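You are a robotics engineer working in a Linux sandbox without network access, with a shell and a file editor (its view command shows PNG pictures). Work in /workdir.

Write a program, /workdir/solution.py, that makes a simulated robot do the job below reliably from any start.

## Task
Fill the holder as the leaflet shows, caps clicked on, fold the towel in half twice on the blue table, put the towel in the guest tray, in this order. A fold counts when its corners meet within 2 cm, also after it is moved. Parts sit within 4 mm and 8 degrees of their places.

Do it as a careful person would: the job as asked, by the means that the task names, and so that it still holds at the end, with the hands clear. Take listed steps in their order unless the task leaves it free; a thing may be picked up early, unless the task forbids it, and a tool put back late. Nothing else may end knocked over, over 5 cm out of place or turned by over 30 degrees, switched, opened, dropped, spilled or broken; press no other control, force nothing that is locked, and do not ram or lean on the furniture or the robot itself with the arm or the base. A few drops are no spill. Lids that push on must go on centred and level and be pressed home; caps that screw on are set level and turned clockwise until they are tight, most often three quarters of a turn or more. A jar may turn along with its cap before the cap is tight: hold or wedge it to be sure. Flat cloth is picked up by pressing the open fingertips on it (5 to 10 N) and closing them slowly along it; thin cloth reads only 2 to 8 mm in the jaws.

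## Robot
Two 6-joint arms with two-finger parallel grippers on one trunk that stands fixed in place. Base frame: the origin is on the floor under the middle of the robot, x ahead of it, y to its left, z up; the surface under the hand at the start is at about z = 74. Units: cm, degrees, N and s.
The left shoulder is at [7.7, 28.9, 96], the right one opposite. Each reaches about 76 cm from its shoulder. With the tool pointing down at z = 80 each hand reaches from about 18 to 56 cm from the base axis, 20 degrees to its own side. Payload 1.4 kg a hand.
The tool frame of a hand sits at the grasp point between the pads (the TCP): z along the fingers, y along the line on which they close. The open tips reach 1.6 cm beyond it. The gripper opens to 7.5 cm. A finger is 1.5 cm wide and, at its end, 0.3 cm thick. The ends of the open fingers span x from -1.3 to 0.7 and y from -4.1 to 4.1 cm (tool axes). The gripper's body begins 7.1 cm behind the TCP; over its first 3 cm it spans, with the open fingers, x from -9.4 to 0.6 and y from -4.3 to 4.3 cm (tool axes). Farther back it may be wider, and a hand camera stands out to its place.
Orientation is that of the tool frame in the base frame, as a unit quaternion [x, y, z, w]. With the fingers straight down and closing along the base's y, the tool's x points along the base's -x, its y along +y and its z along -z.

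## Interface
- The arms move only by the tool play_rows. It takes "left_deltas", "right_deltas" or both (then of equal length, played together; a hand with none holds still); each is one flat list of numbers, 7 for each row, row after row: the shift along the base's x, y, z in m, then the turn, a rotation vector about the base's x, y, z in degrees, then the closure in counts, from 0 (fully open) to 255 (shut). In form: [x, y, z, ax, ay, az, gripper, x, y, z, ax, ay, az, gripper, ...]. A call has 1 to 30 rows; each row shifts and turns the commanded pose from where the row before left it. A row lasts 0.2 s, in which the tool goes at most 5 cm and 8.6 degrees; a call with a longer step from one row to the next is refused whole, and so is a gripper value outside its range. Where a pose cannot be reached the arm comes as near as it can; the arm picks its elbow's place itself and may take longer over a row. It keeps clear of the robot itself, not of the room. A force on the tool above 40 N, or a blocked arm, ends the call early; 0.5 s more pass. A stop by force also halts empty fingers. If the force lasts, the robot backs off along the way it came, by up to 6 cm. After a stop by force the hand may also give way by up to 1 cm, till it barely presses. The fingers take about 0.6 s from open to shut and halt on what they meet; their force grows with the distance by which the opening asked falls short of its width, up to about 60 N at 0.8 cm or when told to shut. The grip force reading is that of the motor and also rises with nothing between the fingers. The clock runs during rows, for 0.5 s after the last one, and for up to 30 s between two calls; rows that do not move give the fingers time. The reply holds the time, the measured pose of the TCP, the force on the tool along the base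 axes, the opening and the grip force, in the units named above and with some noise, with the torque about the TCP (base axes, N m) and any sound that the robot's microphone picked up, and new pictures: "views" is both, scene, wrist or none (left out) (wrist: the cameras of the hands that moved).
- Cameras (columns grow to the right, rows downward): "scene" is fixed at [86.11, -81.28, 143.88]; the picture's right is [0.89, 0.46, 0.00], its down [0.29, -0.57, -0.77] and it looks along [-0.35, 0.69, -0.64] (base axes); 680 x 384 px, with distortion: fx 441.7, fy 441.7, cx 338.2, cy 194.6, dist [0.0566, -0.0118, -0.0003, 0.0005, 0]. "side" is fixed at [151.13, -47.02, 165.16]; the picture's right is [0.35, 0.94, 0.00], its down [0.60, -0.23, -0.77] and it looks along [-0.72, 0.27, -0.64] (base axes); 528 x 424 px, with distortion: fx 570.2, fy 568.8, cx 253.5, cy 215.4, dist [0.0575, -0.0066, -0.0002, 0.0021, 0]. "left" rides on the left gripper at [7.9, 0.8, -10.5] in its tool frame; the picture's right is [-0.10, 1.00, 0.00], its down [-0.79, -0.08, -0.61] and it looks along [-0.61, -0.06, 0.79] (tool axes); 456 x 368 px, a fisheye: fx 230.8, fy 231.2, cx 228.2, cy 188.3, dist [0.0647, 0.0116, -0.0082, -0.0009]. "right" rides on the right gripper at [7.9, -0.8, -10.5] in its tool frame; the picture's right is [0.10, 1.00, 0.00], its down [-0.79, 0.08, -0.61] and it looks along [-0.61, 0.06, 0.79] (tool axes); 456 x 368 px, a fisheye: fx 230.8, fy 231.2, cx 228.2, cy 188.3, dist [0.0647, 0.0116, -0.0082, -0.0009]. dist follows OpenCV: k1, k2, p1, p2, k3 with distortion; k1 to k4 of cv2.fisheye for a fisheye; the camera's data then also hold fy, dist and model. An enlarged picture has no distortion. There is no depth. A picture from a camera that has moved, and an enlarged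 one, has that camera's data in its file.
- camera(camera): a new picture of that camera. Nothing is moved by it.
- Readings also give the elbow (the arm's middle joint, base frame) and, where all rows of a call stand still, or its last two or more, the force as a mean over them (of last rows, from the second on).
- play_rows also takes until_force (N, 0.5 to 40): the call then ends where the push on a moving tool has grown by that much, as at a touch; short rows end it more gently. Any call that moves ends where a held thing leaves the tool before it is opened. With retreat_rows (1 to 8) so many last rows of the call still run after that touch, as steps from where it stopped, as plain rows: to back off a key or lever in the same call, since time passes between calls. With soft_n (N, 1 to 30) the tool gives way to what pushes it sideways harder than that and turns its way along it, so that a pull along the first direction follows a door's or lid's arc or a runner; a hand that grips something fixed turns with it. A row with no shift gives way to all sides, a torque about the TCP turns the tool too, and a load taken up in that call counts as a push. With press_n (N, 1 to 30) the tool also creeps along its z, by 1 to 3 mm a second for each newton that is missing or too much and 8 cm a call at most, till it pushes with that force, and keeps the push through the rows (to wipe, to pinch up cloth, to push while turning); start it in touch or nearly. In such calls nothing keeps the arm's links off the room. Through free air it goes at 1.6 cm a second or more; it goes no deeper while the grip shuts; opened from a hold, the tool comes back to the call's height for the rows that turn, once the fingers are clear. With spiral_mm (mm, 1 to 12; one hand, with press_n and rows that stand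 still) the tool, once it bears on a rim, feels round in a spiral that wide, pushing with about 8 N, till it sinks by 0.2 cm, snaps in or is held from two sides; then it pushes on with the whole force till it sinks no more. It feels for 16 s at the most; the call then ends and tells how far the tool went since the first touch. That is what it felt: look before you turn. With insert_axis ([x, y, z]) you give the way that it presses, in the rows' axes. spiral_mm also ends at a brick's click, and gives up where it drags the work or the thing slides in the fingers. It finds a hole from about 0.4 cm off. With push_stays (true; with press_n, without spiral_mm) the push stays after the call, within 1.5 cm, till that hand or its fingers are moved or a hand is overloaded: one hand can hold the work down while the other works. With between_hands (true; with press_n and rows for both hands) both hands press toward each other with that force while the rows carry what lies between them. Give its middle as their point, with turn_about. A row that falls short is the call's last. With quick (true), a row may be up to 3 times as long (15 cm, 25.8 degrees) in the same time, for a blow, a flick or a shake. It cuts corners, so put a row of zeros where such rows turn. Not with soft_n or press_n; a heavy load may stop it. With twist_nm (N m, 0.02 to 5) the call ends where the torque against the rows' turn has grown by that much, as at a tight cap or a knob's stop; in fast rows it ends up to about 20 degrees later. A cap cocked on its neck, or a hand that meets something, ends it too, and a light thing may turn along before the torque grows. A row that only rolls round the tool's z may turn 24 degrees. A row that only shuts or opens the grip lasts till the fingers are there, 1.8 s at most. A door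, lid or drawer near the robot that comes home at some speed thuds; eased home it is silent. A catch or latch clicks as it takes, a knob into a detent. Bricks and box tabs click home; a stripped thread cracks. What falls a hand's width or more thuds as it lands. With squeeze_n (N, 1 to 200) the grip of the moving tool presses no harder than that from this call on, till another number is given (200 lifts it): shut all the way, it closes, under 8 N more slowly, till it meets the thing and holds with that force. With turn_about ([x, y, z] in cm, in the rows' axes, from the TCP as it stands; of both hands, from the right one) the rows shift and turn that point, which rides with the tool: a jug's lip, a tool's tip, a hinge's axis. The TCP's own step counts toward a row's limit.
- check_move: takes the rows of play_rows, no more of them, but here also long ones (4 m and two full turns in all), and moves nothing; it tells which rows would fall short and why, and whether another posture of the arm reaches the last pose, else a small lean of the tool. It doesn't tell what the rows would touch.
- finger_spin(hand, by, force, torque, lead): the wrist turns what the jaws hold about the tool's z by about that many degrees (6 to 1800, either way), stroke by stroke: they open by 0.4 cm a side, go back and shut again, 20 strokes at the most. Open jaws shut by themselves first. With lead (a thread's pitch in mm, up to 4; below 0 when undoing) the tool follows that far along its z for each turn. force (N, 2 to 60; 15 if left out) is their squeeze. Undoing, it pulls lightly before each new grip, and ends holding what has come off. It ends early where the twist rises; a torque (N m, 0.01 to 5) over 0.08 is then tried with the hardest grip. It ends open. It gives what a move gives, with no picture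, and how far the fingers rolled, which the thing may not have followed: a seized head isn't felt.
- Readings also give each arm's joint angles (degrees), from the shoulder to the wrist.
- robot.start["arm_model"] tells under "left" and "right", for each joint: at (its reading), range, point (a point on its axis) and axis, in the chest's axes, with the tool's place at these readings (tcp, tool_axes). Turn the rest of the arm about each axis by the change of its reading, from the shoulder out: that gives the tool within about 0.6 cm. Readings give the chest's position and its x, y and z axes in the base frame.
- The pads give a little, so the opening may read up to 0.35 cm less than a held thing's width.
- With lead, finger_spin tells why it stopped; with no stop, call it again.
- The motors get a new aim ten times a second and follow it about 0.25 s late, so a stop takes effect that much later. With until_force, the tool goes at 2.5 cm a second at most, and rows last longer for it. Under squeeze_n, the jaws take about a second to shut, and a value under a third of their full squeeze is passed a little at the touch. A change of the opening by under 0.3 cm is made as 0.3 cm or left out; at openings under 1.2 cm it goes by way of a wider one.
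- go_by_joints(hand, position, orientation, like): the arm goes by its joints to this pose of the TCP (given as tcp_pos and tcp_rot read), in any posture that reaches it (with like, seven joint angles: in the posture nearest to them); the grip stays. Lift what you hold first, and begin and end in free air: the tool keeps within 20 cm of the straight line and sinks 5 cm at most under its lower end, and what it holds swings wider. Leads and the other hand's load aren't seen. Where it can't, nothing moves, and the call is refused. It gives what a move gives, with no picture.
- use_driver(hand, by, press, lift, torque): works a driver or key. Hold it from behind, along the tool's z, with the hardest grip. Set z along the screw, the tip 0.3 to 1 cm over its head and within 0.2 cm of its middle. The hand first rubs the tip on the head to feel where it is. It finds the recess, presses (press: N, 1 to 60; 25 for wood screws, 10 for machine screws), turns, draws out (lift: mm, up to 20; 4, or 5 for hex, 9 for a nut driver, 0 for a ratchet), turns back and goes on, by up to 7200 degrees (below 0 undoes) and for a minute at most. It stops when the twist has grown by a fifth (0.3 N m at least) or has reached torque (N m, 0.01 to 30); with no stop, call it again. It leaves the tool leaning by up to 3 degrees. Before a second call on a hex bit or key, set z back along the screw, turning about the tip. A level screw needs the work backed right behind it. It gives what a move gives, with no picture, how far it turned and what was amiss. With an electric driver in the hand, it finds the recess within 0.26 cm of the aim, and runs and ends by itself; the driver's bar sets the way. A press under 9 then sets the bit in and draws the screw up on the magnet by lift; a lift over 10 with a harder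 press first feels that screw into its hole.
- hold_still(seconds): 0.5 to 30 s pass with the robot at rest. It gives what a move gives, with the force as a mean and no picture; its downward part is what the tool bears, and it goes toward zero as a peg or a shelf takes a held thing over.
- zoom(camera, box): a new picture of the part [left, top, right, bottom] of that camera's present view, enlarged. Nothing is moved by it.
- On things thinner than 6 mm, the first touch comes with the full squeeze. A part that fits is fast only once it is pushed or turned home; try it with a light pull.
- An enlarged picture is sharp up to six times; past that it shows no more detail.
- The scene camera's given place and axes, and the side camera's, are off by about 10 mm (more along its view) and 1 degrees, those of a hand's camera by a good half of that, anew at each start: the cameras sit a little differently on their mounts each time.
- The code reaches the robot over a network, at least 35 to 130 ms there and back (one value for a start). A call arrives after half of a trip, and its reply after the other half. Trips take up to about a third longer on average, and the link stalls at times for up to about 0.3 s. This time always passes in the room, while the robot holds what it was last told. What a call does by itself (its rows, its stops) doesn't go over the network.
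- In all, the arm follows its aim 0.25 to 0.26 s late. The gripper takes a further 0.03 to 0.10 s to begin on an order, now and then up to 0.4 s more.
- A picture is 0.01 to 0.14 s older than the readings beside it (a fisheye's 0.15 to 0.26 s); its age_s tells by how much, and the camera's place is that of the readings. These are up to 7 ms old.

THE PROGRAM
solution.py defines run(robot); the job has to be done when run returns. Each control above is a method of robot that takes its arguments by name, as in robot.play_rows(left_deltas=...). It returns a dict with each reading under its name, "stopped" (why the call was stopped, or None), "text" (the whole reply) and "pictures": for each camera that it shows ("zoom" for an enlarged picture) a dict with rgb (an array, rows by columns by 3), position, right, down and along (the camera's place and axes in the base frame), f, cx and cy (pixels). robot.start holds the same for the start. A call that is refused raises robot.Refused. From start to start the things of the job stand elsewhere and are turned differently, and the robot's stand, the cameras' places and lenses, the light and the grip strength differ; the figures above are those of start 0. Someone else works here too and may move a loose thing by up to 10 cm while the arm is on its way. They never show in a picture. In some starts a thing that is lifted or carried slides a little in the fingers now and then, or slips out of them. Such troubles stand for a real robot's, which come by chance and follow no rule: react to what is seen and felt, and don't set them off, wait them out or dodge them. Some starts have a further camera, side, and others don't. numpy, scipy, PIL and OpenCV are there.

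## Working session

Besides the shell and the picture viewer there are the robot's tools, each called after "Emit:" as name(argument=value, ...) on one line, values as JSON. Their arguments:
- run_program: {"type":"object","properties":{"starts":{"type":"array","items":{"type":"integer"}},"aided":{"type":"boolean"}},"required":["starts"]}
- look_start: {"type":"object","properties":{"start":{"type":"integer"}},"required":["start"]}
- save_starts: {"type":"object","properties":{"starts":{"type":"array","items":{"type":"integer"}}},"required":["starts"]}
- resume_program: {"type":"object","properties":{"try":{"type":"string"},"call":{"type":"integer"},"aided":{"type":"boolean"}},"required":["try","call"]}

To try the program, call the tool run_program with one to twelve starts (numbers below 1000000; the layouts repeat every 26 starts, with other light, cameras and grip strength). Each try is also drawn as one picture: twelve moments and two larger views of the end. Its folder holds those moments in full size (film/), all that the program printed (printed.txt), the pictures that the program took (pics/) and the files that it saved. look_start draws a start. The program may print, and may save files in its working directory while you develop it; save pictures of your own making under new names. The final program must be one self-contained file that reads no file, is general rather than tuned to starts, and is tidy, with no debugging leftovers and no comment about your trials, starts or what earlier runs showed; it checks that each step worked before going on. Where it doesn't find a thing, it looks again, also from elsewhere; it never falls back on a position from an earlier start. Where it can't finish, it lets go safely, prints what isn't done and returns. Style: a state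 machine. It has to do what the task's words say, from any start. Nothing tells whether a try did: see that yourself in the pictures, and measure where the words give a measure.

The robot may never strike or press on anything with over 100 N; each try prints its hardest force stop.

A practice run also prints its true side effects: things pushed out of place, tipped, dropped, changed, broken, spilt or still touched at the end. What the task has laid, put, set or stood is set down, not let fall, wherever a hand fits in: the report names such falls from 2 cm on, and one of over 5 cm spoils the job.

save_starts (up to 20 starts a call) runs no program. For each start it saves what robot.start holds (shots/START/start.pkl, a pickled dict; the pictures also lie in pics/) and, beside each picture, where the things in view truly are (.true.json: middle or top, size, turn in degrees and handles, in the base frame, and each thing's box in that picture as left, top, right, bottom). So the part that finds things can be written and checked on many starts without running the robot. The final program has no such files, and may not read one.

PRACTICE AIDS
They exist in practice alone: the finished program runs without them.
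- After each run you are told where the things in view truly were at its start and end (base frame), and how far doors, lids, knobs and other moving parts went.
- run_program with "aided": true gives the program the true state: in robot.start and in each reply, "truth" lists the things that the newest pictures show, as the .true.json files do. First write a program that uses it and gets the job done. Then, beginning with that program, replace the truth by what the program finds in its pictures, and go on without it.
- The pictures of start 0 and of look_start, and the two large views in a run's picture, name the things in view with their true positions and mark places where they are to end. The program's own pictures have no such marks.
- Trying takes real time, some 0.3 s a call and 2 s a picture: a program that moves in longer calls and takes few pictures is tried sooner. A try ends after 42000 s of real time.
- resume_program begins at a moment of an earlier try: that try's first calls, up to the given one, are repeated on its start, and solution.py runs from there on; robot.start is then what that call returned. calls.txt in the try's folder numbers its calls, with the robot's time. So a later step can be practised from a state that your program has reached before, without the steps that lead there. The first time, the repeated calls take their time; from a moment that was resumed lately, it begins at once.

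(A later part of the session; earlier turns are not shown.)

```bash
cd /workdir && cat src/i_folding.py
```

```text
# ---------------------------------------------------------------------------------------------
# Handling the towel
# ---------------------------------------------------------------------------------------------

# How far the upper corners are set back from the lower ones, along and outward, at the end that stays and at the flap.
SETBACKS = np.array([(-0.1, -0.3), (0.6, -1.2)])
FLIP_LEAN = 10
RETRY_LEANS = (0, 4, -4, 8)


def nip_of(arm):
    return place(arm.pose @ shift(NIP))


def holds_cloth(arm):
    return arm.load is None and arm.closure > 250 and arm.gap > 0.03 and arm.reading('finger_force') > 1.5


def check_hold(arms):
    if not all(map(holds_cloth, arms)):
        raise Trouble('the towel has slipped from the fingers')


def sweep(paths, speed=3.0, held=True):
    """Leads the fingertips of one hand or both through their poses, in step."""
    ways = {arm: np.concatenate([[arm.command], arm.linkage.tool(arm.aim_for(np.array(poses)))]) @ shift(NIP)
            for arm, poses in paths.items()}
    steps = np.array([difference(way[:-1], way[1:]) for way in ways.values()])
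    time = np.r_[0, np.cumsum(np.maximum(norm(steps[..., :3]) / speed, norm(steps[..., 3:]) / 7).max(0) + 1e-6)]
    moments = np.interp(eased(int(np.ceil(1.32 * time[-1]))) * time[-1], time, np.arange(len(time)))
    legs = np.minimum(moments.astype(int), len(time) - 2)
    rows = {arm: arm.rows(np.concatenate([between(way[leg], way[leg + 1], [moment - leg]) for leg, moment in zip(legs, moments)])
                          @ shift(-NIP)) for arm, way in ways.items()}
    reply = next(iter(paths)).link.play(rows)
    if reply['stopped']:
        raise Trouble(f'the hands stopped: {reply["stopped"]}')
    if held:
        check_hold(paths)


def note_lag(arms):
    """The lag that friction has left will be much the same after a further move in the same direction."""
    for arm in arms:
        arm.lag = (arm.linkage.solve(arm.command)[0] - arm.reach(arm.pose)[0]).clip(-2 * PLAY, 2 * PLAY)


def sight_corner(arm, corner, layers, reach=2.5):
    seen = corner.fitted([arm.look()], layers, reach)
    if seen.score < FLAT - 0.15:
        raise Trouble('a corner of the towel does not lie as it did')
    return seen


class Pinch:
    """A hand that takes the hem beside a corner. It looks from the first pose and pinches in the stance of the second."""

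    def __init__(self, arm, grip, corner, poses, facing=0):
        self.arm, self.grip, self.corner, self.facing, self.outlook = arm, grip, corner, facing, poses[0]
        self.stance = inverse(corner.hem(facing).frames(grip.start)[1]) @ poses[1]
        self.planned_heading, self.poses, self.stray = corner.heading, None, None

    def aim(self):
        self.corner = sight_corner(self.arm, self.corner, self.grip.layers)

    def hover(self):
        """Brings the open fingertips just over the hem. After a miss the hand leans a little otherwise."""
        arm, grip = self.arm, self.grip
        arm.rise()
        arm.travel(self.outlook, grip.opening)
        self.aim()
        rows = grip.outer_finger + (0, 0, 0, RETRY_LEANS[arm.misses % 4], 0)
        hems = [Corner(shift(self.corner.point) @ turn(2, heading), self.corner.side).hem(self.facing)
                for heading in (self.corner.heading, self.planned_heading)]
        choices = [hem.frames(rows) @ shift(np.outer(grip.gaps / 2, [0, -hem.side, 0])) @ turn(1, tilt) @ self.stance
                   for tilt in (0, -7, 7) for hem in hems]
        self.poses = max(choices, key=lambda poses: min(0, *arm.reach(np.r_[poses, raised(poses[:1], 4)])[1]))
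        arm.line(raised(self.poses[0], 4))
        arm.approach(raised(self.poses[0], 1.8))

    def pressing(self):
        """The rows that set the fingertips down and press, and those that close them slowly."""
        arm, grip = self.arm, self.grip
        touch = arm.bearing(self.poses[0], NIP, 0)
        poses = np.array([arm.bearing(pose, NIP, grip.press) for pose in self.poses])
        down = np.r_[between(arm.command, touch, [0, 0.4, 0.75, 1]), between(touch, poses[0], [0, 0.5, 1])]
        return arm.rows(down), arm.rows(np.r_[poses, poses[[-1, -1]]], np.r_[grip.gaps[1:], 0, 0])

    def note_stray(self):
        """How far along the hem and outward the fingertips have come down beside their aim."""
        hem = self.corner.hem(self.facing)
        along, outward, _ = (nip_of(self.arm) - carry(self.poses[0], NIP)) @ hem.pose[:3, :3]
        self.stray = np.array([along, hem.side * outward, 0, 0, 0])


class TipPinch(Pinch):
    """A hand that takes the tip at which a course begins; after a miss it tries farther in, or for the top layer lower down."""

    def __init__(self, course, footprint):
        super().__init__(course.arm, course.grip, course.hem, course.poses()[[2, 0]])
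        self.footprint = footprint

    def aim(self):
        if self.poses is None:
            if not self.footprint.still_there(self.arm.look()):
                raise Trouble('the towel has been moved')
        elif self.grip is TOP_GRIP:
            self.corner = Corner(raised(self.corner.pose, -0.6), self.corner.side)
        else:
            self.corner = self.corner.moved(0, -0.7)


def take_hold(*pinches):
    link = pinches[0].arm.link
    for _ in range(3):
        for pinch in sorted(pinches, key=lambda pinch: pinch.arm.parked):
            pinch.hover()
        arms = [pinch.arm for pinch in pinches]
        down, closing = zip(*(pinch.pressing() for pinch in pinches))
        if link.play(dict(zip(arms, down)), squeeze_n=200)['stopped']:
            raise Trouble('the fingers have met something on their way down')
        for pinch in pinches:
            pinch.note_stray()
        if link.play(dict(zip(arms, closing)))['stopped']:
            link.play({arm: [[0, 0, 0, 0, 0, 0, 255]] for arm in arms})
        for arm in arms:
            arm.misses = 0 if holds_cloth(arm) else arm.misses + 1
        pinches = [pinch for pinch in pinches if pinch.arm.misses]
        if not pinches:
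            return
        for pinch in pinches:
            pinch.arm.grip(1.5)
    raise Trouble('the fingers have missed the towel')


def release(arms, opening=3.0, ways_out=None):
    """Opens slowly, so that the hem unbends, draws the fingers out from under it and goes up."""
    arms[0].link.play({arm: np.c_[np.zeros((6, 6)), np.linspace(arm.closure, closure_for(opening), 7)[1:]] for arm in arms})
    if ways_out:
        sweep(dict(zip(arms, ways_out)), 1.0, held=False)
    for arm in arms:
        arm.rise(1.5)


def stretch(arms):
    """Draws the hands apart till the towel is taut between them, and eases off. Gives their distance."""
    left, right = arms
    way = unit((nip_of(left) - nip_of(right)) * (1, 1, 0))

    def widen(by):
        left.link.play({arm: [np.r_[way * by / 400 * arm.linkage.side, 0, 0, 0, 255]] * 2 for arm in arms})
        check_hold(arms)
        return norm(nip_of(left) - nip_of(right))

    spans = [0, widen(1.5)]
    while spans[-1] - spans[-2] > 0.8 and spans[-1] < DIAGONAL - 3:
        spans.append(widen(1.5))
    return spans[-1] - 0.3


def spread_out(courses, footprint, site, depth):
    take_hold(*(TipPinch(course, footprint) for course in courses))
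    sweep({course.arm: course.poses()[1:] for course in courses})
    lay_out(courses, site, depth)


def lay_out(holds, site, depth):
    """Draws the towel taut as it hangs at the end of these courses, and lays it out away from the robot."""
    arms = [hold.arm for hold in holds]
    courses = plan_laying(holds, site, depth, stretch(arms))
    sweep({course.arm: course.poses()[:1] for course in courses})
    sweep({course.arm: course.poses()[1:] for course in courses}, 2.5)
    release(arms)


def shake_out(course, footprint):
    """Lets the towel hang from one hand, which untangles it, and lays it down at full length."""
    arm, poses = course.arm, course.poses()
    arm.other.park()
    take_hold(TipPinch(course, footprint))
    sweep({arm: poses[1:7]}, 4)
    sweep({arm: poses[7:]})
    release([arm])


def fold_lengthwise(courses, corners, site, flap_side, least):
    """Hangs the towel from the ends of a long edge, lays half of it down and sets these corners on the lower ones.

    The upper half will run on the inside of the second fold, so it is set back a little from the flap's end.
    Gives the middle of the strip's open side; if the lower edge does not come to lie flat, the towel is left hanging.
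    """
    arms = [course.arm for course in courses]
    pinches = [Pinch(course.arm, HEM_GRIP, corner, course.poses(), course.facing) for course, corner in zip(courses, corners)]
    take_hold(*pinches)
    sweep({course.arm: course.poses()[2:len(PEEL) + 1] for course in courses})
    lower = Corner.pair(site, LONG + 0.6)

    def follow(rows, speed, setbacks=SETBACKS):
        ends = [corner.moved(*setback) for corner, setback in zip(lower, setbacks[::-flap_side])]
        sweep({course.arm: hem_course(course.arm, course.facing, (end, rows + pinch.stray)).poses(course.costs.argmin())
               for course, pinch, end in zip(courses, pinches, ends)}, speed)

    follow(FIRST_FOLD[:-4], 2, 0 * SETBACKS)
    for look in range(4):
        seen = [corner.fitted([arm.look()], 1, 4 if look else 6, 20) for arm, corner in zip(arms, lower)]
        length = norm(seen[0].point - seen[1].point)
        hung_short = not look and carry(inverse(site), place(edge_between(*seen)))[0] > 3
        if min(corner.score for corner in seen) < least or abs(length - LONG) > 1.5 or hung_short:
            follow(FIRST_FOLD[[-7, -9, 0]], 2)
            return None
        expected, lower = lower, Corner.pair(edge_between(*seen), length)
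        if look and max(norm(corner.point - before.point) for corner, before in zip(lower, expected)) < 1:
            break
        follow(FIRST_FOLD[[-4]], 1.5, 0 * SETBACKS)
    follow(FIRST_FOLD[-3:-1], 1.5)
    note_lag(arms)
    follow(FIRST_FOLD[-1:], 1)
    release(arms)
    return edge_between(*lower)


def fold_across(arms, flap, end):
    """Flips one end of the strip onto the other; half way, the hand looks where that one lies by now."""
    course = cheapest(Course.along(arm, STRIP_GRIP.opening, (flap, SECOND_FOLD)) for arm in arms)
    arm, pinch = course.arm, Pinch(course.arm, STRIP_GRIP, flap, course.poses())
    arm.other.park()
    take_hold(pinch)

    def arc_to(corner):
        arc = SECOND_FOLD[2:]
        from_flap, to_end = pinch.corner.frames(arc), Corner(corner.pose, flap.side).moved(0, LONG).frames(arc + pinch.stray * (1, -1, 0, 0, 0))
        shares = np.linspace(0, 1.1, len(arc)).clip(0, 1)
        frames = np.concatenate([between(a, b, [share]) for a, b, share in zip(from_flap, to_end, shares)])
        way = Course(arm, frames @ turn(0, flap.side * FLIP_LEAN * shares), arc[:, 4], 3, leans=flap.side * LEANS[2:])
        return way.poses(course.costs.argmin())

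    sweep({arm: arc_to(end)[:7]}, 2.5)
    end = sight_corner(arm, end, 2, 4)
    poses = arc_to(end)
    sweep({arm: poses[7:-2]}, 2)
    note_lag([arm])
    sweep({arm: poses[-2:-1]}, 1.5)
    release([arm], 3.0, [poses[-1:]])


def take_stack(arms, corner):
    """Lifts the folded towel by the end with its corners. Gives the arm and its stance."""
    courses = [Course.along(arm, STACK_GRIP.opening, (corner, LIFT_STACK)) for arm in arms]
    costs = np.array([course.costs + Berth(course.arm, corner.side).costs for course in courses])
    index, stance = np.unravel_index(costs.argmin(), costs.shape)
    if np.isinf(costs.min()):
        raise Trouble('no arm reaches from the towel to the tray')
    arm, poses = arms[index], courses[index].poses(stance)
    arm.other.park()
    take_hold(Pinch(arm, STACK_GRIP, corner, poses))
    sweep({arm: poses[2:]})
    return arm, stance


def lay_stack(arm, side, stance):
    """Swings the hanging stack over the tray and lays it in. Gives the heading of its short edges."""
    scene = arm.scene
    for _ in range(3):
        poses = Berth(arm, side).poses(stance)
        sweep({arm: swing_to(arm, poses[0])})
        if not scene.tray_moved([arm.look()] + fixed_views(arm.link, scene)):
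            break
    sweep({arm: poses[1:]}, 2)
    release([arm], 4.0)
    return azimuth(poses[-1][:3, 1]) - 90


def put_down(arms):
    """Brings whatever the hands still hold well over the table, lowers it as far as there is room, and lets go of it."""
    paths = {}
    for arm in arms:
        height = max(0, (load_foot(arm)[2] if arm.load else nip_of(arm)[2] - 3) - TABLE_Z)
        inward = np.clip(17 - arm.scene.inset(nip_of(arm)), 0, 2 * height) * arm.scene.table[:3, 1]
        paths[arm] = [arm.pose]
        for step in (inward * (arm.load is None), -height * UP):
            way = shift(np.linspace(0, step, 24)) @ paths[arm][-1]
            paths[arm].append(way[np.argmin(np.r_[np.isfinite(effort(arm, way[1:], 3.5)), False])])
    sweep(paths, held=False)
    for arm in arms:
        arm.load = None
    release(arms, 4.2)
```

```bash
cd /workdir && cat dev.py; echo -----; cat x1.py; echo -----; cat x3.py; echo ----; cat build.py; echo ---; cat st.py
```

```text
# ---- development instrumentation only ----
import pickle as _pk, time as _tm, sys as _sys, os as _os, traceback as _tb, types as _ty, glob as _gl
np.set_printoptions(precision=2,suppress=True,linewidth=200,legacy='1.25')
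_LOG=open('log.txt','w'); _T0=_tm.time(); _TR={'all':[],'n0':0}; _CALLS=[]
def L(*a):
    print(*a,file=_LOG); _LOG.flush()
def ncall(): return _TR['n0']+len(_CALLS)
_call=Link.call
def _logged(self,control,**k):
    r=_call(self,control,**k); _CALLS.append((control,k,{a:({c:{x:y for x,y in d.items() if x!='rgb'} for c,d in b.items()} if a=='pictures' else b) for a,b in r.items()}))
    if r.get('truth'): _TR['all']=r['truth']
    n=ncall(); fn=[f.name for f in _tb.extract_stack()[-9:-1] if f.name not in('play','run','_logged','_logged2','<module>','g','<genexpr>','<listcomp>','work','w_')][-3:]
    if control=='play_rows':
        o={a:b for a,b in k.items() if 'deltas' not in a}; hs=[h for h in HANDS if h+'_deltas' in k]
        extra=[l[:90] for l in r['text'].split('\n') if any(w in l for w in('heard','short'))]
        L(n,'t%.0f'%r['time_s'],'>'.join(fn),len(k[hs[0]+'_deltas'])//7,o or '',*['%s %s F%s gap %s/%s'%(h[0],np.array(r[h+'_tcp_pos']),np.array(r[h+'_wrist_force']),r[h+'_finger_gap'],r[h+'_finger_force']) for h in hs],(r['stopped'] or '')[:75],*extra)
    else: L(n,control,*k.values(),'>'.join(fn))
    for c,p in (r.get('pictures') or {}).items():
        if p.get('rgb') is not None:
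            _os.makedirs('my',exist_ok=True); cv2.imwrite('my/%03d_%s.png'%(n,c),p['rgb'][...,::-1])
    return r
Link.call=_logged
def truth(name): return [t for t in _TR['all'] if name in t['name']]
def near(p,d=3.5): return [(t['name'][-12:],t['centre'],t['tilt']) for t in _TR['all'] if 'centre' in t and norm(np.array(t['centre'])-p)<d and 'tilt' in t]
def after(owner,name,note):
    f=getattr(owner,name) if owner else globals()[name]
    def w_(*a,**k):
        r=f(*a,**k); L('     ',name,*note(r,*a)); return r
    if owner: setattr(owner,name,w_)
    else: globals()[name]=w_
after(Arm,'approach',lambda r,arm,goal,*a:(difference(goal,arm.pose),))
after(None,'check_load',lambda q,arm:(place(arm.grasp),'foot',place(arm.pose@arm.grasp),near(place(arm.pose))))
def _snap(job,state):
    _sys.modules[__name__]=m=_ty.ModuleType(__name__); m.__dict__.update(globals())
    rb,job.link.robot=job.link.robot,None; pics=job.link.readings.pop('pictures',None)
    _os.makedirs('snap',exist_ok=True)
    for h,l in job.scene.calibration.lights.items():
        if len(l)>=12: l[:]=[None]*12
    try: _pk.dump((job,state,ncall()),open('snap/%03d.pkl'%ncall(),'wb'))
    except Exception as e: L('snap failed',repr(e))
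    job.link.robot=rb
    if pics is not None: job.link.readings['pictures']=pics
class _Un(_pk.Unpickler):
    def find_class(self,m,n): return globals()[n] if n in globals() and 'numpy' not in m and m!='builtins' else super().find_class(m,n)
def resumed(robot):
    robot.start.setdefault('pictures',{})
    p=[l for l in open('/workdir/resume.txt').read().split() if l.split('/')[0].split('_')[1]==_os.getcwd().split('/')[-1].split('_')[1]][-1]
    p,_,at=p.partition(':'); job,state,n=_Un(open('/workdir/runs/'+p,'rb')).load(); _TR['n0']=int(at or n)
    job.link.robot=robot; job.link.readings.update(robot.start); _TR['all']=robot.start.get('truth') or []
    fresh=Job(robot); job.troubles=0; job.surveyed=True; job.link.fixed_cameras=[c for c in('side','scene') if c in job.scene.blues]
    for old,new in ((job,fresh),(job.scene,fresh.scene),(job.link,fresh.link),*zip(job.arms,fresh.arms)):
        for k,v in vars(new).items(): old.__dict__.setdefault(k,v)
    for a in job.arms if at else (): a.command,a.closure,a.lag,a.drift=a.read_pose,255*(1-min(a.gap,7.5)/7.5),np.zeros(6),np.eye(4)
    return job,state
def _note(job,name,r):
    w=getattr(job,'way',None)
    if name.startswith('choose') and r=='pick': L('   way',NAMES[w.thing.kind],w.arm.hand,'slant',w.slant,w.pick,w.put,'cost %.1f'%w.cost,'final',w.final,'at',job.scene.foot(w.thing),'to',w.target)
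    if name in('survey','search'): L('   things',[(t.kind,job.scene.foot(t)[:2].round(1).tolist(),round(t.support,1)) for t in job.scene.things])
def _wrap(name):
    f=getattr(Job,name)
    def g(self):
        if _tm.time()-_T0>_CAP and name in('spread_out','search'): raise RuntimeError('time cap')
        L('==',name,'call',ncall(),'real %.0f'%(_tm.time()-_T0)); _snap(self,name)
        try: r=f(self)
        except Trouble as e: L('   TROUBLE',e); raise
        _note(self,name,r); return r
    setattr(Job,name,g)
for _n in getattr(Job,'STATES',('survey','choose_bottle','choose_cap','pick','put')): _wrap(_n)
def main(robot):
    job,state=resumed(robot) if robot.start.get('time_s',1)>0 else (Job(robot),'survey')
    job.work(state)
def run(robot):
    _pk.dump(dict(robot.start),open('start.pkl','wb'))
    try: main(robot)
    except Exception: L(_tb.format_exc()); print(_tb.format_exc().splitlines()[-1])
    finally: _pk.dump(_CALLS,open('calls.pkl','wb'))
for _k,_v in dict(votes=0,checks=0).items(): setattr(Thing,_k,_v)
# towel logging
def TC(): return np.array(_TR.get('towel',{'own_corners':np.zeros((4,3))})['own_corners'])
_logged0=Link.call
def _logged2(self,control,**k):
    r=_logged0(self,control,**k)
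    if truth('towel'): _TR['towel']=truth('towel')[0]
    return r
Link.call=_logged2
def tell(tag):
    c=TC(); D=lambda i,j:round(norm((c[i]-c[j])[:2]),1); L('  ##',tag,c.tolist(),'open',_TR.get('towel',{}).get('lies_open'),'d03,12',D(0,3),D(1,2),'01,23',D(0,1),D(2,3),'02,13',D(0,2),D(1,3))
def which(p):
    d=norm((TC()-p)[:,:2]); return 'c%d:%.1f'%(d.argmin(),d.min())
def local(corner,d=5): 
    c=carry(inverse(corner.pose),TC())*(1,corner.side,1); return {i:x.round(1).tolist() for i,x in enumerate(c) if norm(x[:2])<d}
def draw_towel(job):
    f=job.towel; c=f.middle; k=.16; ax=np.arange(-28,28,k); P=grid(ax+c[0],ax+c[1],[f.cells[0,0,2]]).reshape(len(ax),len(ax),3)[::-1,::-1]
    W=np.array([(v.label_at(P)<DARK)*norm(P-v.eye)**-12*1e20+1e-9 for v in f.views]); I=np.array([v.sample(v.image,v.project(P)) for v in f.views])
    im=((I*W[...,None]).sum(0)/W.sum(0)[...,None]).astype(np.uint8).copy(); px=lambda p:(int((28-p[1]+c[1])/k),int((28-p[0]+c[0])/k))
    for p in f.cells[f.mask&~ndimage.binary_erosion(f.mask)][::2]: cv2.circle(im,px(p),0,(0,255,0))
    for j,p in enumerate(TC()): cv2.circle(im,px(p),3,(255,0,0),-1); cv2.putText(im,str(j),px(p+[.6,-.6,0]),0,.5,(255,0,0),1)
    for t in job.tips if not job.folds else (): cv2.line(im,px(t.corner.point),px(carry(t.corner.pose,[0,-4*t.corner.side,0])),(0,255,255),2) if t.flat else cv2.line(im,px(t.point),px(t.point+4*t.likeness*level(t.outward)),(255,255,255),2)
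    cv2.putText(im,'%s:%d %s'%(_os.getcwd().split('start')[-1],ncall(),job.unfoldings[-1:]),(3,340),0,.55,(255,255,0),2); cv2.imwrite('t%03d.png'%ncall(),im[...,::-1])
_note0=_note
def _note(job,name,r):
    _note0(job,name,r)
    if name=='view_towel':
        f=job.towel; tell('view area %.0f views %d -> %s'%(f.area,len(f.views),r)); draw_towel(job)
        if job.open_side is not None and (job.folds or job.refolds>_TR.get('rf',0)): _TR['rf']=job.refolds; L('  ## box',np.round(f.box(job.open_side)[1:],1),'tray',round(job.scene.within_tray(f.points).min(),1))
        if not job.folds: L('  ## tips',[(which(t.point),round(t.corner.score,2),round(float(t.fill),2),round(t.striped,1)) for t in job.tips])
after(None,'stretch',lambda r,arms:('##',round(r,1),'z',TC()[:,2]))
def keep(name,c,v): _sys.modules[__name__].__dict__.update(globals()); _pk.dump((name,c,v,TC()),open('snap/look%03d.pkl'%ncall(),'wb'))
_look=Arm.look
def _look2(self): _TR['view']=v=_look(self); return v
Arm.look=_look2
after(None,'sight_corner',lambda r,arm,c,n,*a:('##',arm.hand,'score %.2f'%r.score,'moved',difference(c.pose,r.pose)[[0,1,5]].round(1),local(r),keep('sight%d'%n,r,_TR['view']) or ''))
_take_hold=take_hold
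def take_hold(*P):
    n=ncall(); _take_hold(*P)
    for p in P:
        arm,h=p.arm,p.corner.hem(p.facing)
        L('      nip_hem ## op',p.grip.opening,arm.hand,'calls',ncall()-n,'gap',arm.gap,arm.reading('finger_force'),'stray',p.stray[:2].round(1),'nip',(carry(inverse(h.pose),nip_of(arm))*(1,h.side,1)).round(1),'tilt',round(np.degrees(np.arcsin(arm.pose[:3,2]@h.pose[:3,0]))),'side',h.side,local(h,8))
after(None,'release',lambda r,arms,*a:(tell('released') or '',))
_fitted=Corner.fitted
def _fit2(self,views,layers=1,reach=2.5,swing=12):
    r=_fitted(self,views,layers,reach,swing)
    if 'fold_lengthwise' in [f.name for f in _tb.extract_stack()[-3:]]: L('      lower ## score %.2f'%r.score,'moved',difference(self.pose,r.pose)[[0,1,5]].round(1),local(r))
    return r
Corner.fitted=_fit2
_sweep=sweep
def stage(): return next((f.name for f in _tb.extract_stack()[::-1] if f.name in('fold_lengthwise','fold_across','stow','cycle')),None)
def film(arm,c,half):
    for cam in [x for x in ('side','scene') if x in arm.scene.blues and _os.path.exists('/workdir/FILM')][:1]:
        v=_TR[cam]=_TR.get(cam) or View(arm.link.call('camera',camera=cam)['pictures'][cam])
        px=v.project(c); s=half*v.scale(c); box=np.clip(np.r_[px-s,px+s],0,np.r_[v.size,v.size])
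        if min(box[2:]-box[:2])>20: cv2.imwrite('o%04d_%s_%s.png'%(ncall(),stage()[-4:],cam[:2]),arm.link.call('zoom',camera=cam,box=[int(b) for b in box])['pictures']['zoom']['rgb'][...,::-1])
def sweep(paths,speed=3.0,held=True):
    arm=next(iter(paths)); st=stage()
    if st and nip_of(arm)[2]<TABLE_Z+3 and held: film(arm,nip_of(arm),11)
    _sweep(paths,speed,held)
    if st:
        c=np.mean([nip_of(a) for a in paths],0); h=c[2]-TABLE_Z; film(arm,c-h/2*UP,26 if len(paths)>1 else 11+h/3)
def _slim(v): return {k:(x.astype(np.uint8) if k=='image' else x) for k,x in vars(v).items()}
View.__getstate__=_slim
# fold diagnostics
_release=release
def release(arms,opening=3.0,ways_out=None):
    fr=_sys._getframe(1); name,V=fr.f_code.co_name,fr.f_locals
    refs={'fold_lengthwise':lambda:V['seen'],'fold_across':lambda:[V['end']]}.get(name,lambda:[])()
    for arm,c in zip(arms,refs): L('      laid ##',arm.hand,'nip',(carry(inverse(c.pose),nip_of(arm))*(1,c.side,1)).round(1),'lean',round(np.degrees(np.arcsin(-c.side*arm.pose[:3,2]@c.pose[:3,1]))),local(c))
    _release(arms,opening,ways_out)
    for arm,c in zip(arms,refs):
        v=arm.look(); L('      after ##',local(c)); keep(name,c,v)
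_START=int(_os.getcwd().split('start')[-1]) if 'start' in _os.getcwd() else 0
_CAP=2700
-----
def main(robot):
    job,state=resumed(robot); job.fold_site=None
    job.work('view_towel')
-----
_finish=Job.finish
def _fin(self):
    tell('FINISH real %.0f refolds %d unfoldings %d'%(_tm.time()-_T0,self.refolds,len(self.unfoldings)))
    if _tm.time()-_T0>_CAP-600: return _finish(self)
    self.tries=4; self.refolds=-1; self.unfoldings=[]; self.troubles=0; self.laid_at=place(self.scene.tray)+0.8*UP
    return 'view_towel'
Job.finish=_fin
_CAP=3000
----
import glob,sys
src=''.join(open(f).read() for f in sorted(glob.glob('/workdir/src/[a-z]_*.py')))
open('/workdir/core.py','w').write(src)
if len(sys.argv)>1:
    extra=''.join('\n'+open('/workdir/'+f).read() for f in sys.argv[1:] if f!='final')
    open('/workdir/solution.py','w').write(src.rstrip()+'\n'+extra)
---
"""corner statistics of folds: st.py RUN..."""
from rp import *
import re
def main(run):
    lines=open(f'runs/{run}/log.txt').read().split('\n'); st=None; order=None; prev=None
    for l in lines:
        if l.startswith('=='): st=l.split()[1]; n=int(l.split()[3])
        if '## view area' in l or '## released' in l: c=np.array(eval(re.search(r'\[\[.*?\]\]',l).group()))
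        if l.startswith('== fold_across'):
            job=snap(run,n); flap,end=job.ends
            if prev is None and 'c' not in dir(): c=np.array([t for t in start(run)['truth'] if 'towel' in t['name']][0]['own_corners'])
            d=norm((c-end.point)[:,:2]); i=np.argsort(d); e=sorted(i[:2],key=lambda k:c[k,2]); f=sorted(i[2:],key=lambda k:-c[k,2]); order=e+f
            h=azimuth(c[f].mean(0)-c[e].mean(0))+90*end.side; F=flat_pose(*c[e[0],:2],h); side=end.side
            loc=lambda c,F:(carry(inverse(F),c[order])*(1,side,1))
            q=loc(c,F); print('\n'+run[-7:],n,'1:',q[1,:2].round(1),(q[2]-q[3])[:2].round(1),'len %.1f'%-q[3,1],end=' ')
        if '## released' in l and order and st=='fold_across': print('2:',*loc(c,F).round(1),end=' ')
        if l.startswith('== view_towel') and prev=='stow' and order:
            job=snap(run,n); G=flat_pose(*c[order[0],:2],job.open_side); q=loc(c,G); 
            if (place(job.scene.tray)-c[order[0]])@G[:3,0]<0: q[:,:2]*=-1
            print('3:',*q[1:].round(1),end=' ')
        if l.startswith('=='): prev=st
for a in sys.argv[1:]:
    for r in sorted(glob.glob(f'runs/{a}*')): main(r[5:])
print()
```

```bash
cd /workdir && cat src/e_arm.py
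```

```text
# ---------------------------------------------------------------------------------------------
# Arms: shapes, routes and moves in true (calibrated) poses
# ---------------------------------------------------------------------------------------------

FULL_OPENING = 7.5
CEILING = TABLE_Z + 8.8
ROW_UNITS = np.array([100, 100, 100, 1, 1, 1])
# Degrees by which each joint's command must turn to take up the play that friction leaves.
PLAY = np.array([0.35, 0.7, 0.7, 0.7, 0.6, 0.6])


def hand_balls(opening, side):
    """Balls (x, y, z, radius in tool axes) that fill the fingers, the gripper's body and the camera."""
    balls = [(8.6, 0.75 * side, -12, 1.6)] + [(x, 0, -12.2, 0.8) for x in (0, 2, 4, 6)]
    balls += [(-4.4, 0, z, 3.0) for z in (-11, -14, -17)]
    balls += [(x, y, -7.9, 1.4) for x in (-8.4, -5.8, -3.2, -0.7) for y in (-2.8, 0, 2.8)]
    for z, back in ((1.3, -0.5), (0.4, -1.4), (-0.7, -2.3), (-2, -3.2), (-3.6, -4.6), (-5.4, -8.6)):
        radius = max(0.3, 0.17 + 0.13 * (1.6 - z))
        for x in np.linspace(0.65 - radius, back + radius, int((0.65 - back) / 1.6) + 2):
            balls += [(x, sign * (opening / 2 + radius), z, radius) for sign in (-1, 1)]
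    return np.array(balls, float)


def closure_for(opening):
    return 255 * (1 - opening / FULL_OPENING)


def eased(count):
    """Shares of a way for so many rows, gentle at both ends."""
    share = np.arange(count + 1) / count
    return share + 0.6 * share * (1 - share) * (2 * share - 1)


class Link:
    """The connection to the robot, with its newest readings."""

    def __init__(self, robot):
        self.robot = robot
        self.readings = dict(robot.start)
        self.fixed_cameras = [camera for camera in ('side', 'scene') if camera in robot.start['pictures']]
        self.snaps = 0

    def call(self, control, **arguments):
        try:
            reply = getattr(self.robot, control)(**arguments)
        except self.robot.Refused as refusal:
            raise Trouble(f'{control} was refused: {refusal}') from refusal
        self.readings.update(reply)
        self.snaps += 'snap' in str(reply.get('heard'))
        return reply

    def picture(self, camera):
        return self.call('camera', camera=camera)['pictures'][camera]

    def play(self, rows, **options):
        """Plays rows for one arm or both; gives the reply of the last call."""
        count = max(len(part) for part in rows.values())
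        for start in range(0, count, 30):
            deltas = {f'{arm.hand}_deltas': [float(value) for value in np.ravel(part[start:start + 30])]
                      for arm, part in rows.items()}
            reply = self.call('play_rows', **deltas, **options)
            for arm, part in rows.items():
                arm.follow(np.array(part[start:start + 30], float), reply['stopped'] or '')
            if reply['stopped']:
                break
        return reply


class Arm:
    def __init__(self, hand, link, scene):
        self.hand, self.link, self.scene = hand, link, scene
        self.calibration = scene.calibration
        self.linkage = self.calibration.linkages[hand]
        self.home = tool_pose([20, 50 * self.linkage.side, 100], 55 * self.linkage.side, 15)
        self.closure, self.misses = 0.0, 0
        self.drift = np.eye(4)
        self.command, self.lag, self.sense = self.read_pose, np.zeros(6), np.ones(6)
        self.load = self.grasp = self.other = None

    def reading(self, name):
        return self.link.readings[f'{self.hand}_{name}']

    @property
    def angles(self):
        return self.linkage.angles(self.reading('joint angles'))

    @property
    def gap(self):
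        return self.reading('finger_gap')

    @property
    def read_pose(self):
        pose = shift(self.reading('tcp_pos'))
        pose[:3, :3] = Rotation.from_quat(self.reading('tcp_rot')).as_matrix()
        return pose

    @property
    def pose(self):
        """Where the tool truly is."""
        error = self.calibration.true_links(self.hand, self.angles)[6] @ inverse(self.linkage.tool(self.angles))
        return self.drift @ error @ self.read_pose

    def follow(self, rows, stopped):
        """Keeps track of the commanded pose and closure through rows that have been played."""
        way = [self.command]
        for row in rows:
            way += [stepped(way[-1], row[:6] * ROW_UNITS * share) for share in (0.25, 0.5, 0.75, 1)]
        self.command, self.closure = way[-1], rows[-1, 6]
        if "row's line" in stopped:
            self.command = min(way, key=lambda pose: norm(place(pose) - place(self.read_pose)))
        elif stopped:
            self.command = self.read_pose

    def catch_up(self):
        """In free air the tool rests near its command; where it does not, the command was misjudged."""
        step = difference(self.command, self.read_pose)
        astray = norm(step[:3]) > 0.9 or norm(step[3:]) > 3
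        if astray:
            self.command = self.read_pose
        return astray

    def heading_to(self, point):
        return azimuth(point - self.linkage.base)

    def reach(self, poses):
        """Joint readings for true poses, and the slack that they leave."""
        return self.calibration.angles_for(self.hand, inverse(self.drift) @ poses)

    def balls(self, angles, opening, loaded=True, as_read=False):
        """Centres and radii of balls that fill the arm, the hand and its load."""
        links = self.linkage.links(angles) if as_read else self.drift @ self.calibration.true_links(self.hand, angles)
        parts = [(1, np.array([[0, 0, 17, 4.8], [0, 0, 26.4, 8]])), (2, grid([0, 8, 16, 24], [0], [5], [3.8])),
                 (3, np.array([[0, 0, 0, 4], [5, 0, -7.4, 3.2]])), (6, hand_balls(opening, self.linkage.side))]
        if loaded and self.load is not None:
            heights = (0.85,) if self.load.kind == CAP else (1.2, 3.5, 5.8)
            parts.append((6, np.c_[carry(self.grasp, np.outer(heights, UP)), np.full(len(heights), 1.7)]))
        centres = np.concatenate([carry(links[..., link, :, :], balls[:, :3]) for link, balls in parts], -2)
        return centres, np.concatenate([balls[:, 3] for _, balls in parts])

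    def body_room(self, angles, opening, guard=0.9):
        """Clearance from the robot's body, truly and as the robot's own guard reckons it."""
        centres, radii = self.balls(angles, opening)
        guarded = body_gap(self.balls(angles, opening, as_read=True)[0]) - guard
        return (np.minimum(body_gap(centres), guarded) - radii).min(-1)

    def room(self, angles):
        """Clearance in transit: above all loose things, and away from the leaflet and the robot."""
        centres, radii = self.balls(angles, self.gap)
        theirs, their_radii = self.other.balls(self.other.angles, self.other.gap)
        theirs, their_radii = theirs[their_radii > 1.3], their_radii[their_radii > 1.3]
        gap = np.minimum(centres[..., 2] - CEILING, self.scene.gap(centres, self.scene.things) - 1)
        gap = np.minimum(gap, (norm(centres[..., None, :] - theirs) - their_radii).min(-1) - 2)
        return np.minimum((gap - radii).min(-1), self.body_room(angles, self.gap))

    def route(self, goal):
        """Joint waypoints from here to the goal angles that keep clear of everything."""
        start, shares = self.angles, np.linspace(0, 1, 13)[:, None]
        needed = min(0.8, *(self.room(np.array([start, goal])) - 0.4))
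        if self.room(start + (goal - start) * shares).min() >= needed:
            return [start, goal]
        middle = self.calibration.true_links(self.hand, (start + goal) / 2)[6]
        heading, vias = self.heading_to(place(middle)), []
        for out, up, tilt in grid([0, -8, 8, -16, 16], [0, 4, 8, 14, 20], [0, 15, 35]):
            via, slack = self.reach(stepped(middle, np.r_[level(heading) * out + UP * up, level(heading - 90) * tilt]))
            if slack > 1:
                vias.append(via)
        for via in sorted(vias, key=lambda via: norm(via - start) + norm(via - goal)):
            if self.room(np.r_[start + (via - start) * shares, via + (goal - via) * shares]).min() >= needed:
                return [start, via, goal]
        raise Trouble(f'the {self.hand} arm has no free route')

    def rows(self, read_poses, opening=None):
        """Rows that lead through these poses (as read); the fingers go to the opening on the way."""
        steps = difference(read_poses[:-1], read_poses[1:]) / ROW_UNITS
        closure = self.closure if opening is None else closure_for(opening)
        return np.c_[steps, np.full(len(steps), closure)]

    @staticmethod
    def row_count(read_poses, speed):
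        """How many rows a finely sampled way needs at this speed (cm a row)."""
        steps = difference(read_poses[:-1], read_poses[1:])
        longest = np.maximum(norm(steps[:, :3]) / min(speed, 4.6), norm(steps[:, 3:]) / 8).max()
        return int(np.ceil(1.32 * longest * len(steps) + 1e-6))

    def play(self, rows, **options):
        """Plays rows; a stop that was not asked for is trouble."""
        reply = self.link.play({self: rows}, **options)
        stopped = reply['stopped'] or ''
        if stopped and ('left the tool' in stopped or 'until_force' not in options):
            raise Trouble(f'the {self.hand} arm stopped: {stopped}')
        return reply

    def travel(self, goal, opening=None):
        """Goes through free air to a pose above the loose things."""
        self.drift = np.eye(4)
        angles, slack = self.reach(goal)
        if slack < -1:
            raise Trouble(f'the {self.hand} arm cannot reach that pose')
        self.lag = np.zeros(6)
        self.catch_up()
        self.pass_through(np.array(self.route(angles)), opening)
        if self.catch_up():
            self.line(goal)

    def pass_through(self, waypoints, opening):
        way = np.r_[0, np.cumsum(norm(np.diff(waypoints, axis=0)) + 1e-6)]
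        ahead = difference(self.linkage.tool(waypoints[0]), self.command)

        def poses(shares):
            angles = np.stack([np.interp(shares * way[-1], way, joint) for joint in waypoints.T], -1)
            return np.array([stepped(pose, ahead * (1 - share)) for pose, share in zip(self.linkage.tool(angles), shares)])

        self.play(self.rows(poses(eased(self.row_count(poses(np.linspace(0, 1, 41)), 4.6))), opening))

    def aim_for(self, goal):
        """The joint angles to command for a true pose, given the lag that friction was seen to leave."""
        angles, slack = self.reach(goal)
        if np.min(slack) < -4:
            raise Trouble(f'the {self.hand} arm cannot reach that pose')
        return angles + self.lag

    def leg(self, start, end, speed):
        return between(start, end, eased(self.row_count(np.array([start, end]), speed)))[1:]

    def line_rows(self, goal, speed=2.5, opening=None):
        poses = self.leg(self.command, self.linkage.tool(self.aim_for(goal)), speed)
        return self.rows(np.concatenate([[self.command], poses]), opening)

    def line(self, goal, speed=2.5, opening=None, **options):
        return self.play(self.line_rows(goal, speed, opening), **options)

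    def pass_by(self, goals):
        """Goes through true poses that lie close together, one to a row."""
        return self.play(self.rows(np.concatenate([[self.command], self.linkage.tool(self.aim_for(np.array(goals)))])))

    def approach(self, goal, speed=2.0):
        """Comes down to a pose with each joint turning its usual way at the end, so that its lag repeats."""
        now, angles = self.linkage.solve(self.command)[0], self.aim_for(goal)
        if not self.lag.any():
            self.sense = np.sign(angles - self.aim_for(raised(goal, 1.0)))
            self.sense[[0, 4, 5]] = 1, -1, 1
        via, end = self.linkage.tool(np.array([angles - self.sense * np.maximum(self.sense * (angles - now), PLAY), angles]))
        self.play(self.rows(np.concatenate([[self.command], self.leg(self.command, via, 2), [via], self.leg(via, end, speed)])))
        if norm(self.miss(goal)) > 1.6:
            raise Trouble(f'something holds the {self.hand} arm back')
        self.lag = angles - self.reach(self.pose)[0]

    def miss(self, goal):
        return place(self.pose) - place(goal)

    def bearing(self, goal, point, force):
        """The command at which the tool, in this true pose, bears down on one of its points with a force."""
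        angles = self.aim_for(goal)
        return self.linkage.tool(angles + self.linkage.strain(angles, carry(self.linkage.tool(angles), point), -force * UP))

    def push(self, start, point, forces):
        """From the command `start`, at which it just touches, the tool bears down on a point with these forces."""
        angles = self.linkage.solve(start)[0]
        strain = self.linkage.strain(angles, carry(start @ inverse(self.pose), point), -UP)
        count = self.row_count(self.linkage.tool(angles + np.outer(np.linspace(*forces, 5), strain)), 1.2)
        poses = self.linkage.tool(angles + np.outer(np.linspace(*forces, count + 1), strain))
        return self.play(self.rows(np.concatenate([[self.command], poses[1:]])))

    def grip(self, opening, rows=1, **options):
        closures = np.linspace(self.closure, closure_for(opening), rows + 1)[1:]
        return self.play(np.c_[np.zeros((rows, 6)), closures], **options)

    def lifted(self, pose, opening, loaded=True):
        """The pose straight above this one at which hand and load are over the loose things."""
        balls = hand_balls(opening, self.linkage.side)
        lowest = (carry(pose, balls[:, :3])[..., 2] - balls[:, 3]).min(-1)
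        if loaded and self.load is not None:
            lowest = np.minimum(lowest, place(pose @ self.grasp)[..., 2] - 0.5)
        return raised(pose, np.maximum(CEILING + 1.0 - lowest, 0))

    def rise(self, speed=2.5):
        """Straight up out of the work, as far as needed and as far as the arm can."""
        pose = self.pose
        way = between(pose, self.lifted(pose, self.gap), np.linspace(0, 1, 11))
        way = way[:max(1, np.argmin(np.r_[self.reach(way)[1] > -2, False]))]
        if norm(place(way[-1]) - place(pose)) > 0.5:
            self.line(way[-1], speed)

    @property
    def parked(self):
        return norm(self.miss(self.home)) < 4

    def park(self):
        if not self.parked:
            self.rise()
            self.travel(self.home)

    def look(self):
        """Takes a picture with the hand's camera and lets the scene take it in."""
        calibration = self.calibration
        view = self.scene.view(self.hand, self.link.picture(self.hand), self.angles)
        self.drift = np.eye(4)
        if self.gap > FULL_OPENING - 0.05:
            calibration.add_fingertips(view, self.read_pose)
        covers = [] if self.load is None else hulls_of(view, shape_of(self.load.kind), self.pose @ self.grasp)
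        view.seen = self.scene.observe(view, covers)
        calibration.aim(view)
        drift = twist(calibration.values[calibration.blocks[self.hand][calibration.DRIFT]])
        self.drift = view.pose @ drift @ inverse(view.pose)
        return view


def unknown_scene(link):
    """A scene of which nothing is known yet, and the two arms in it."""
    scene = Scene()
    left, right = arms = [Arm(hand, link, scene) for hand in HANDS]
    left.other, right.other = right, left
    return scene, arms
```

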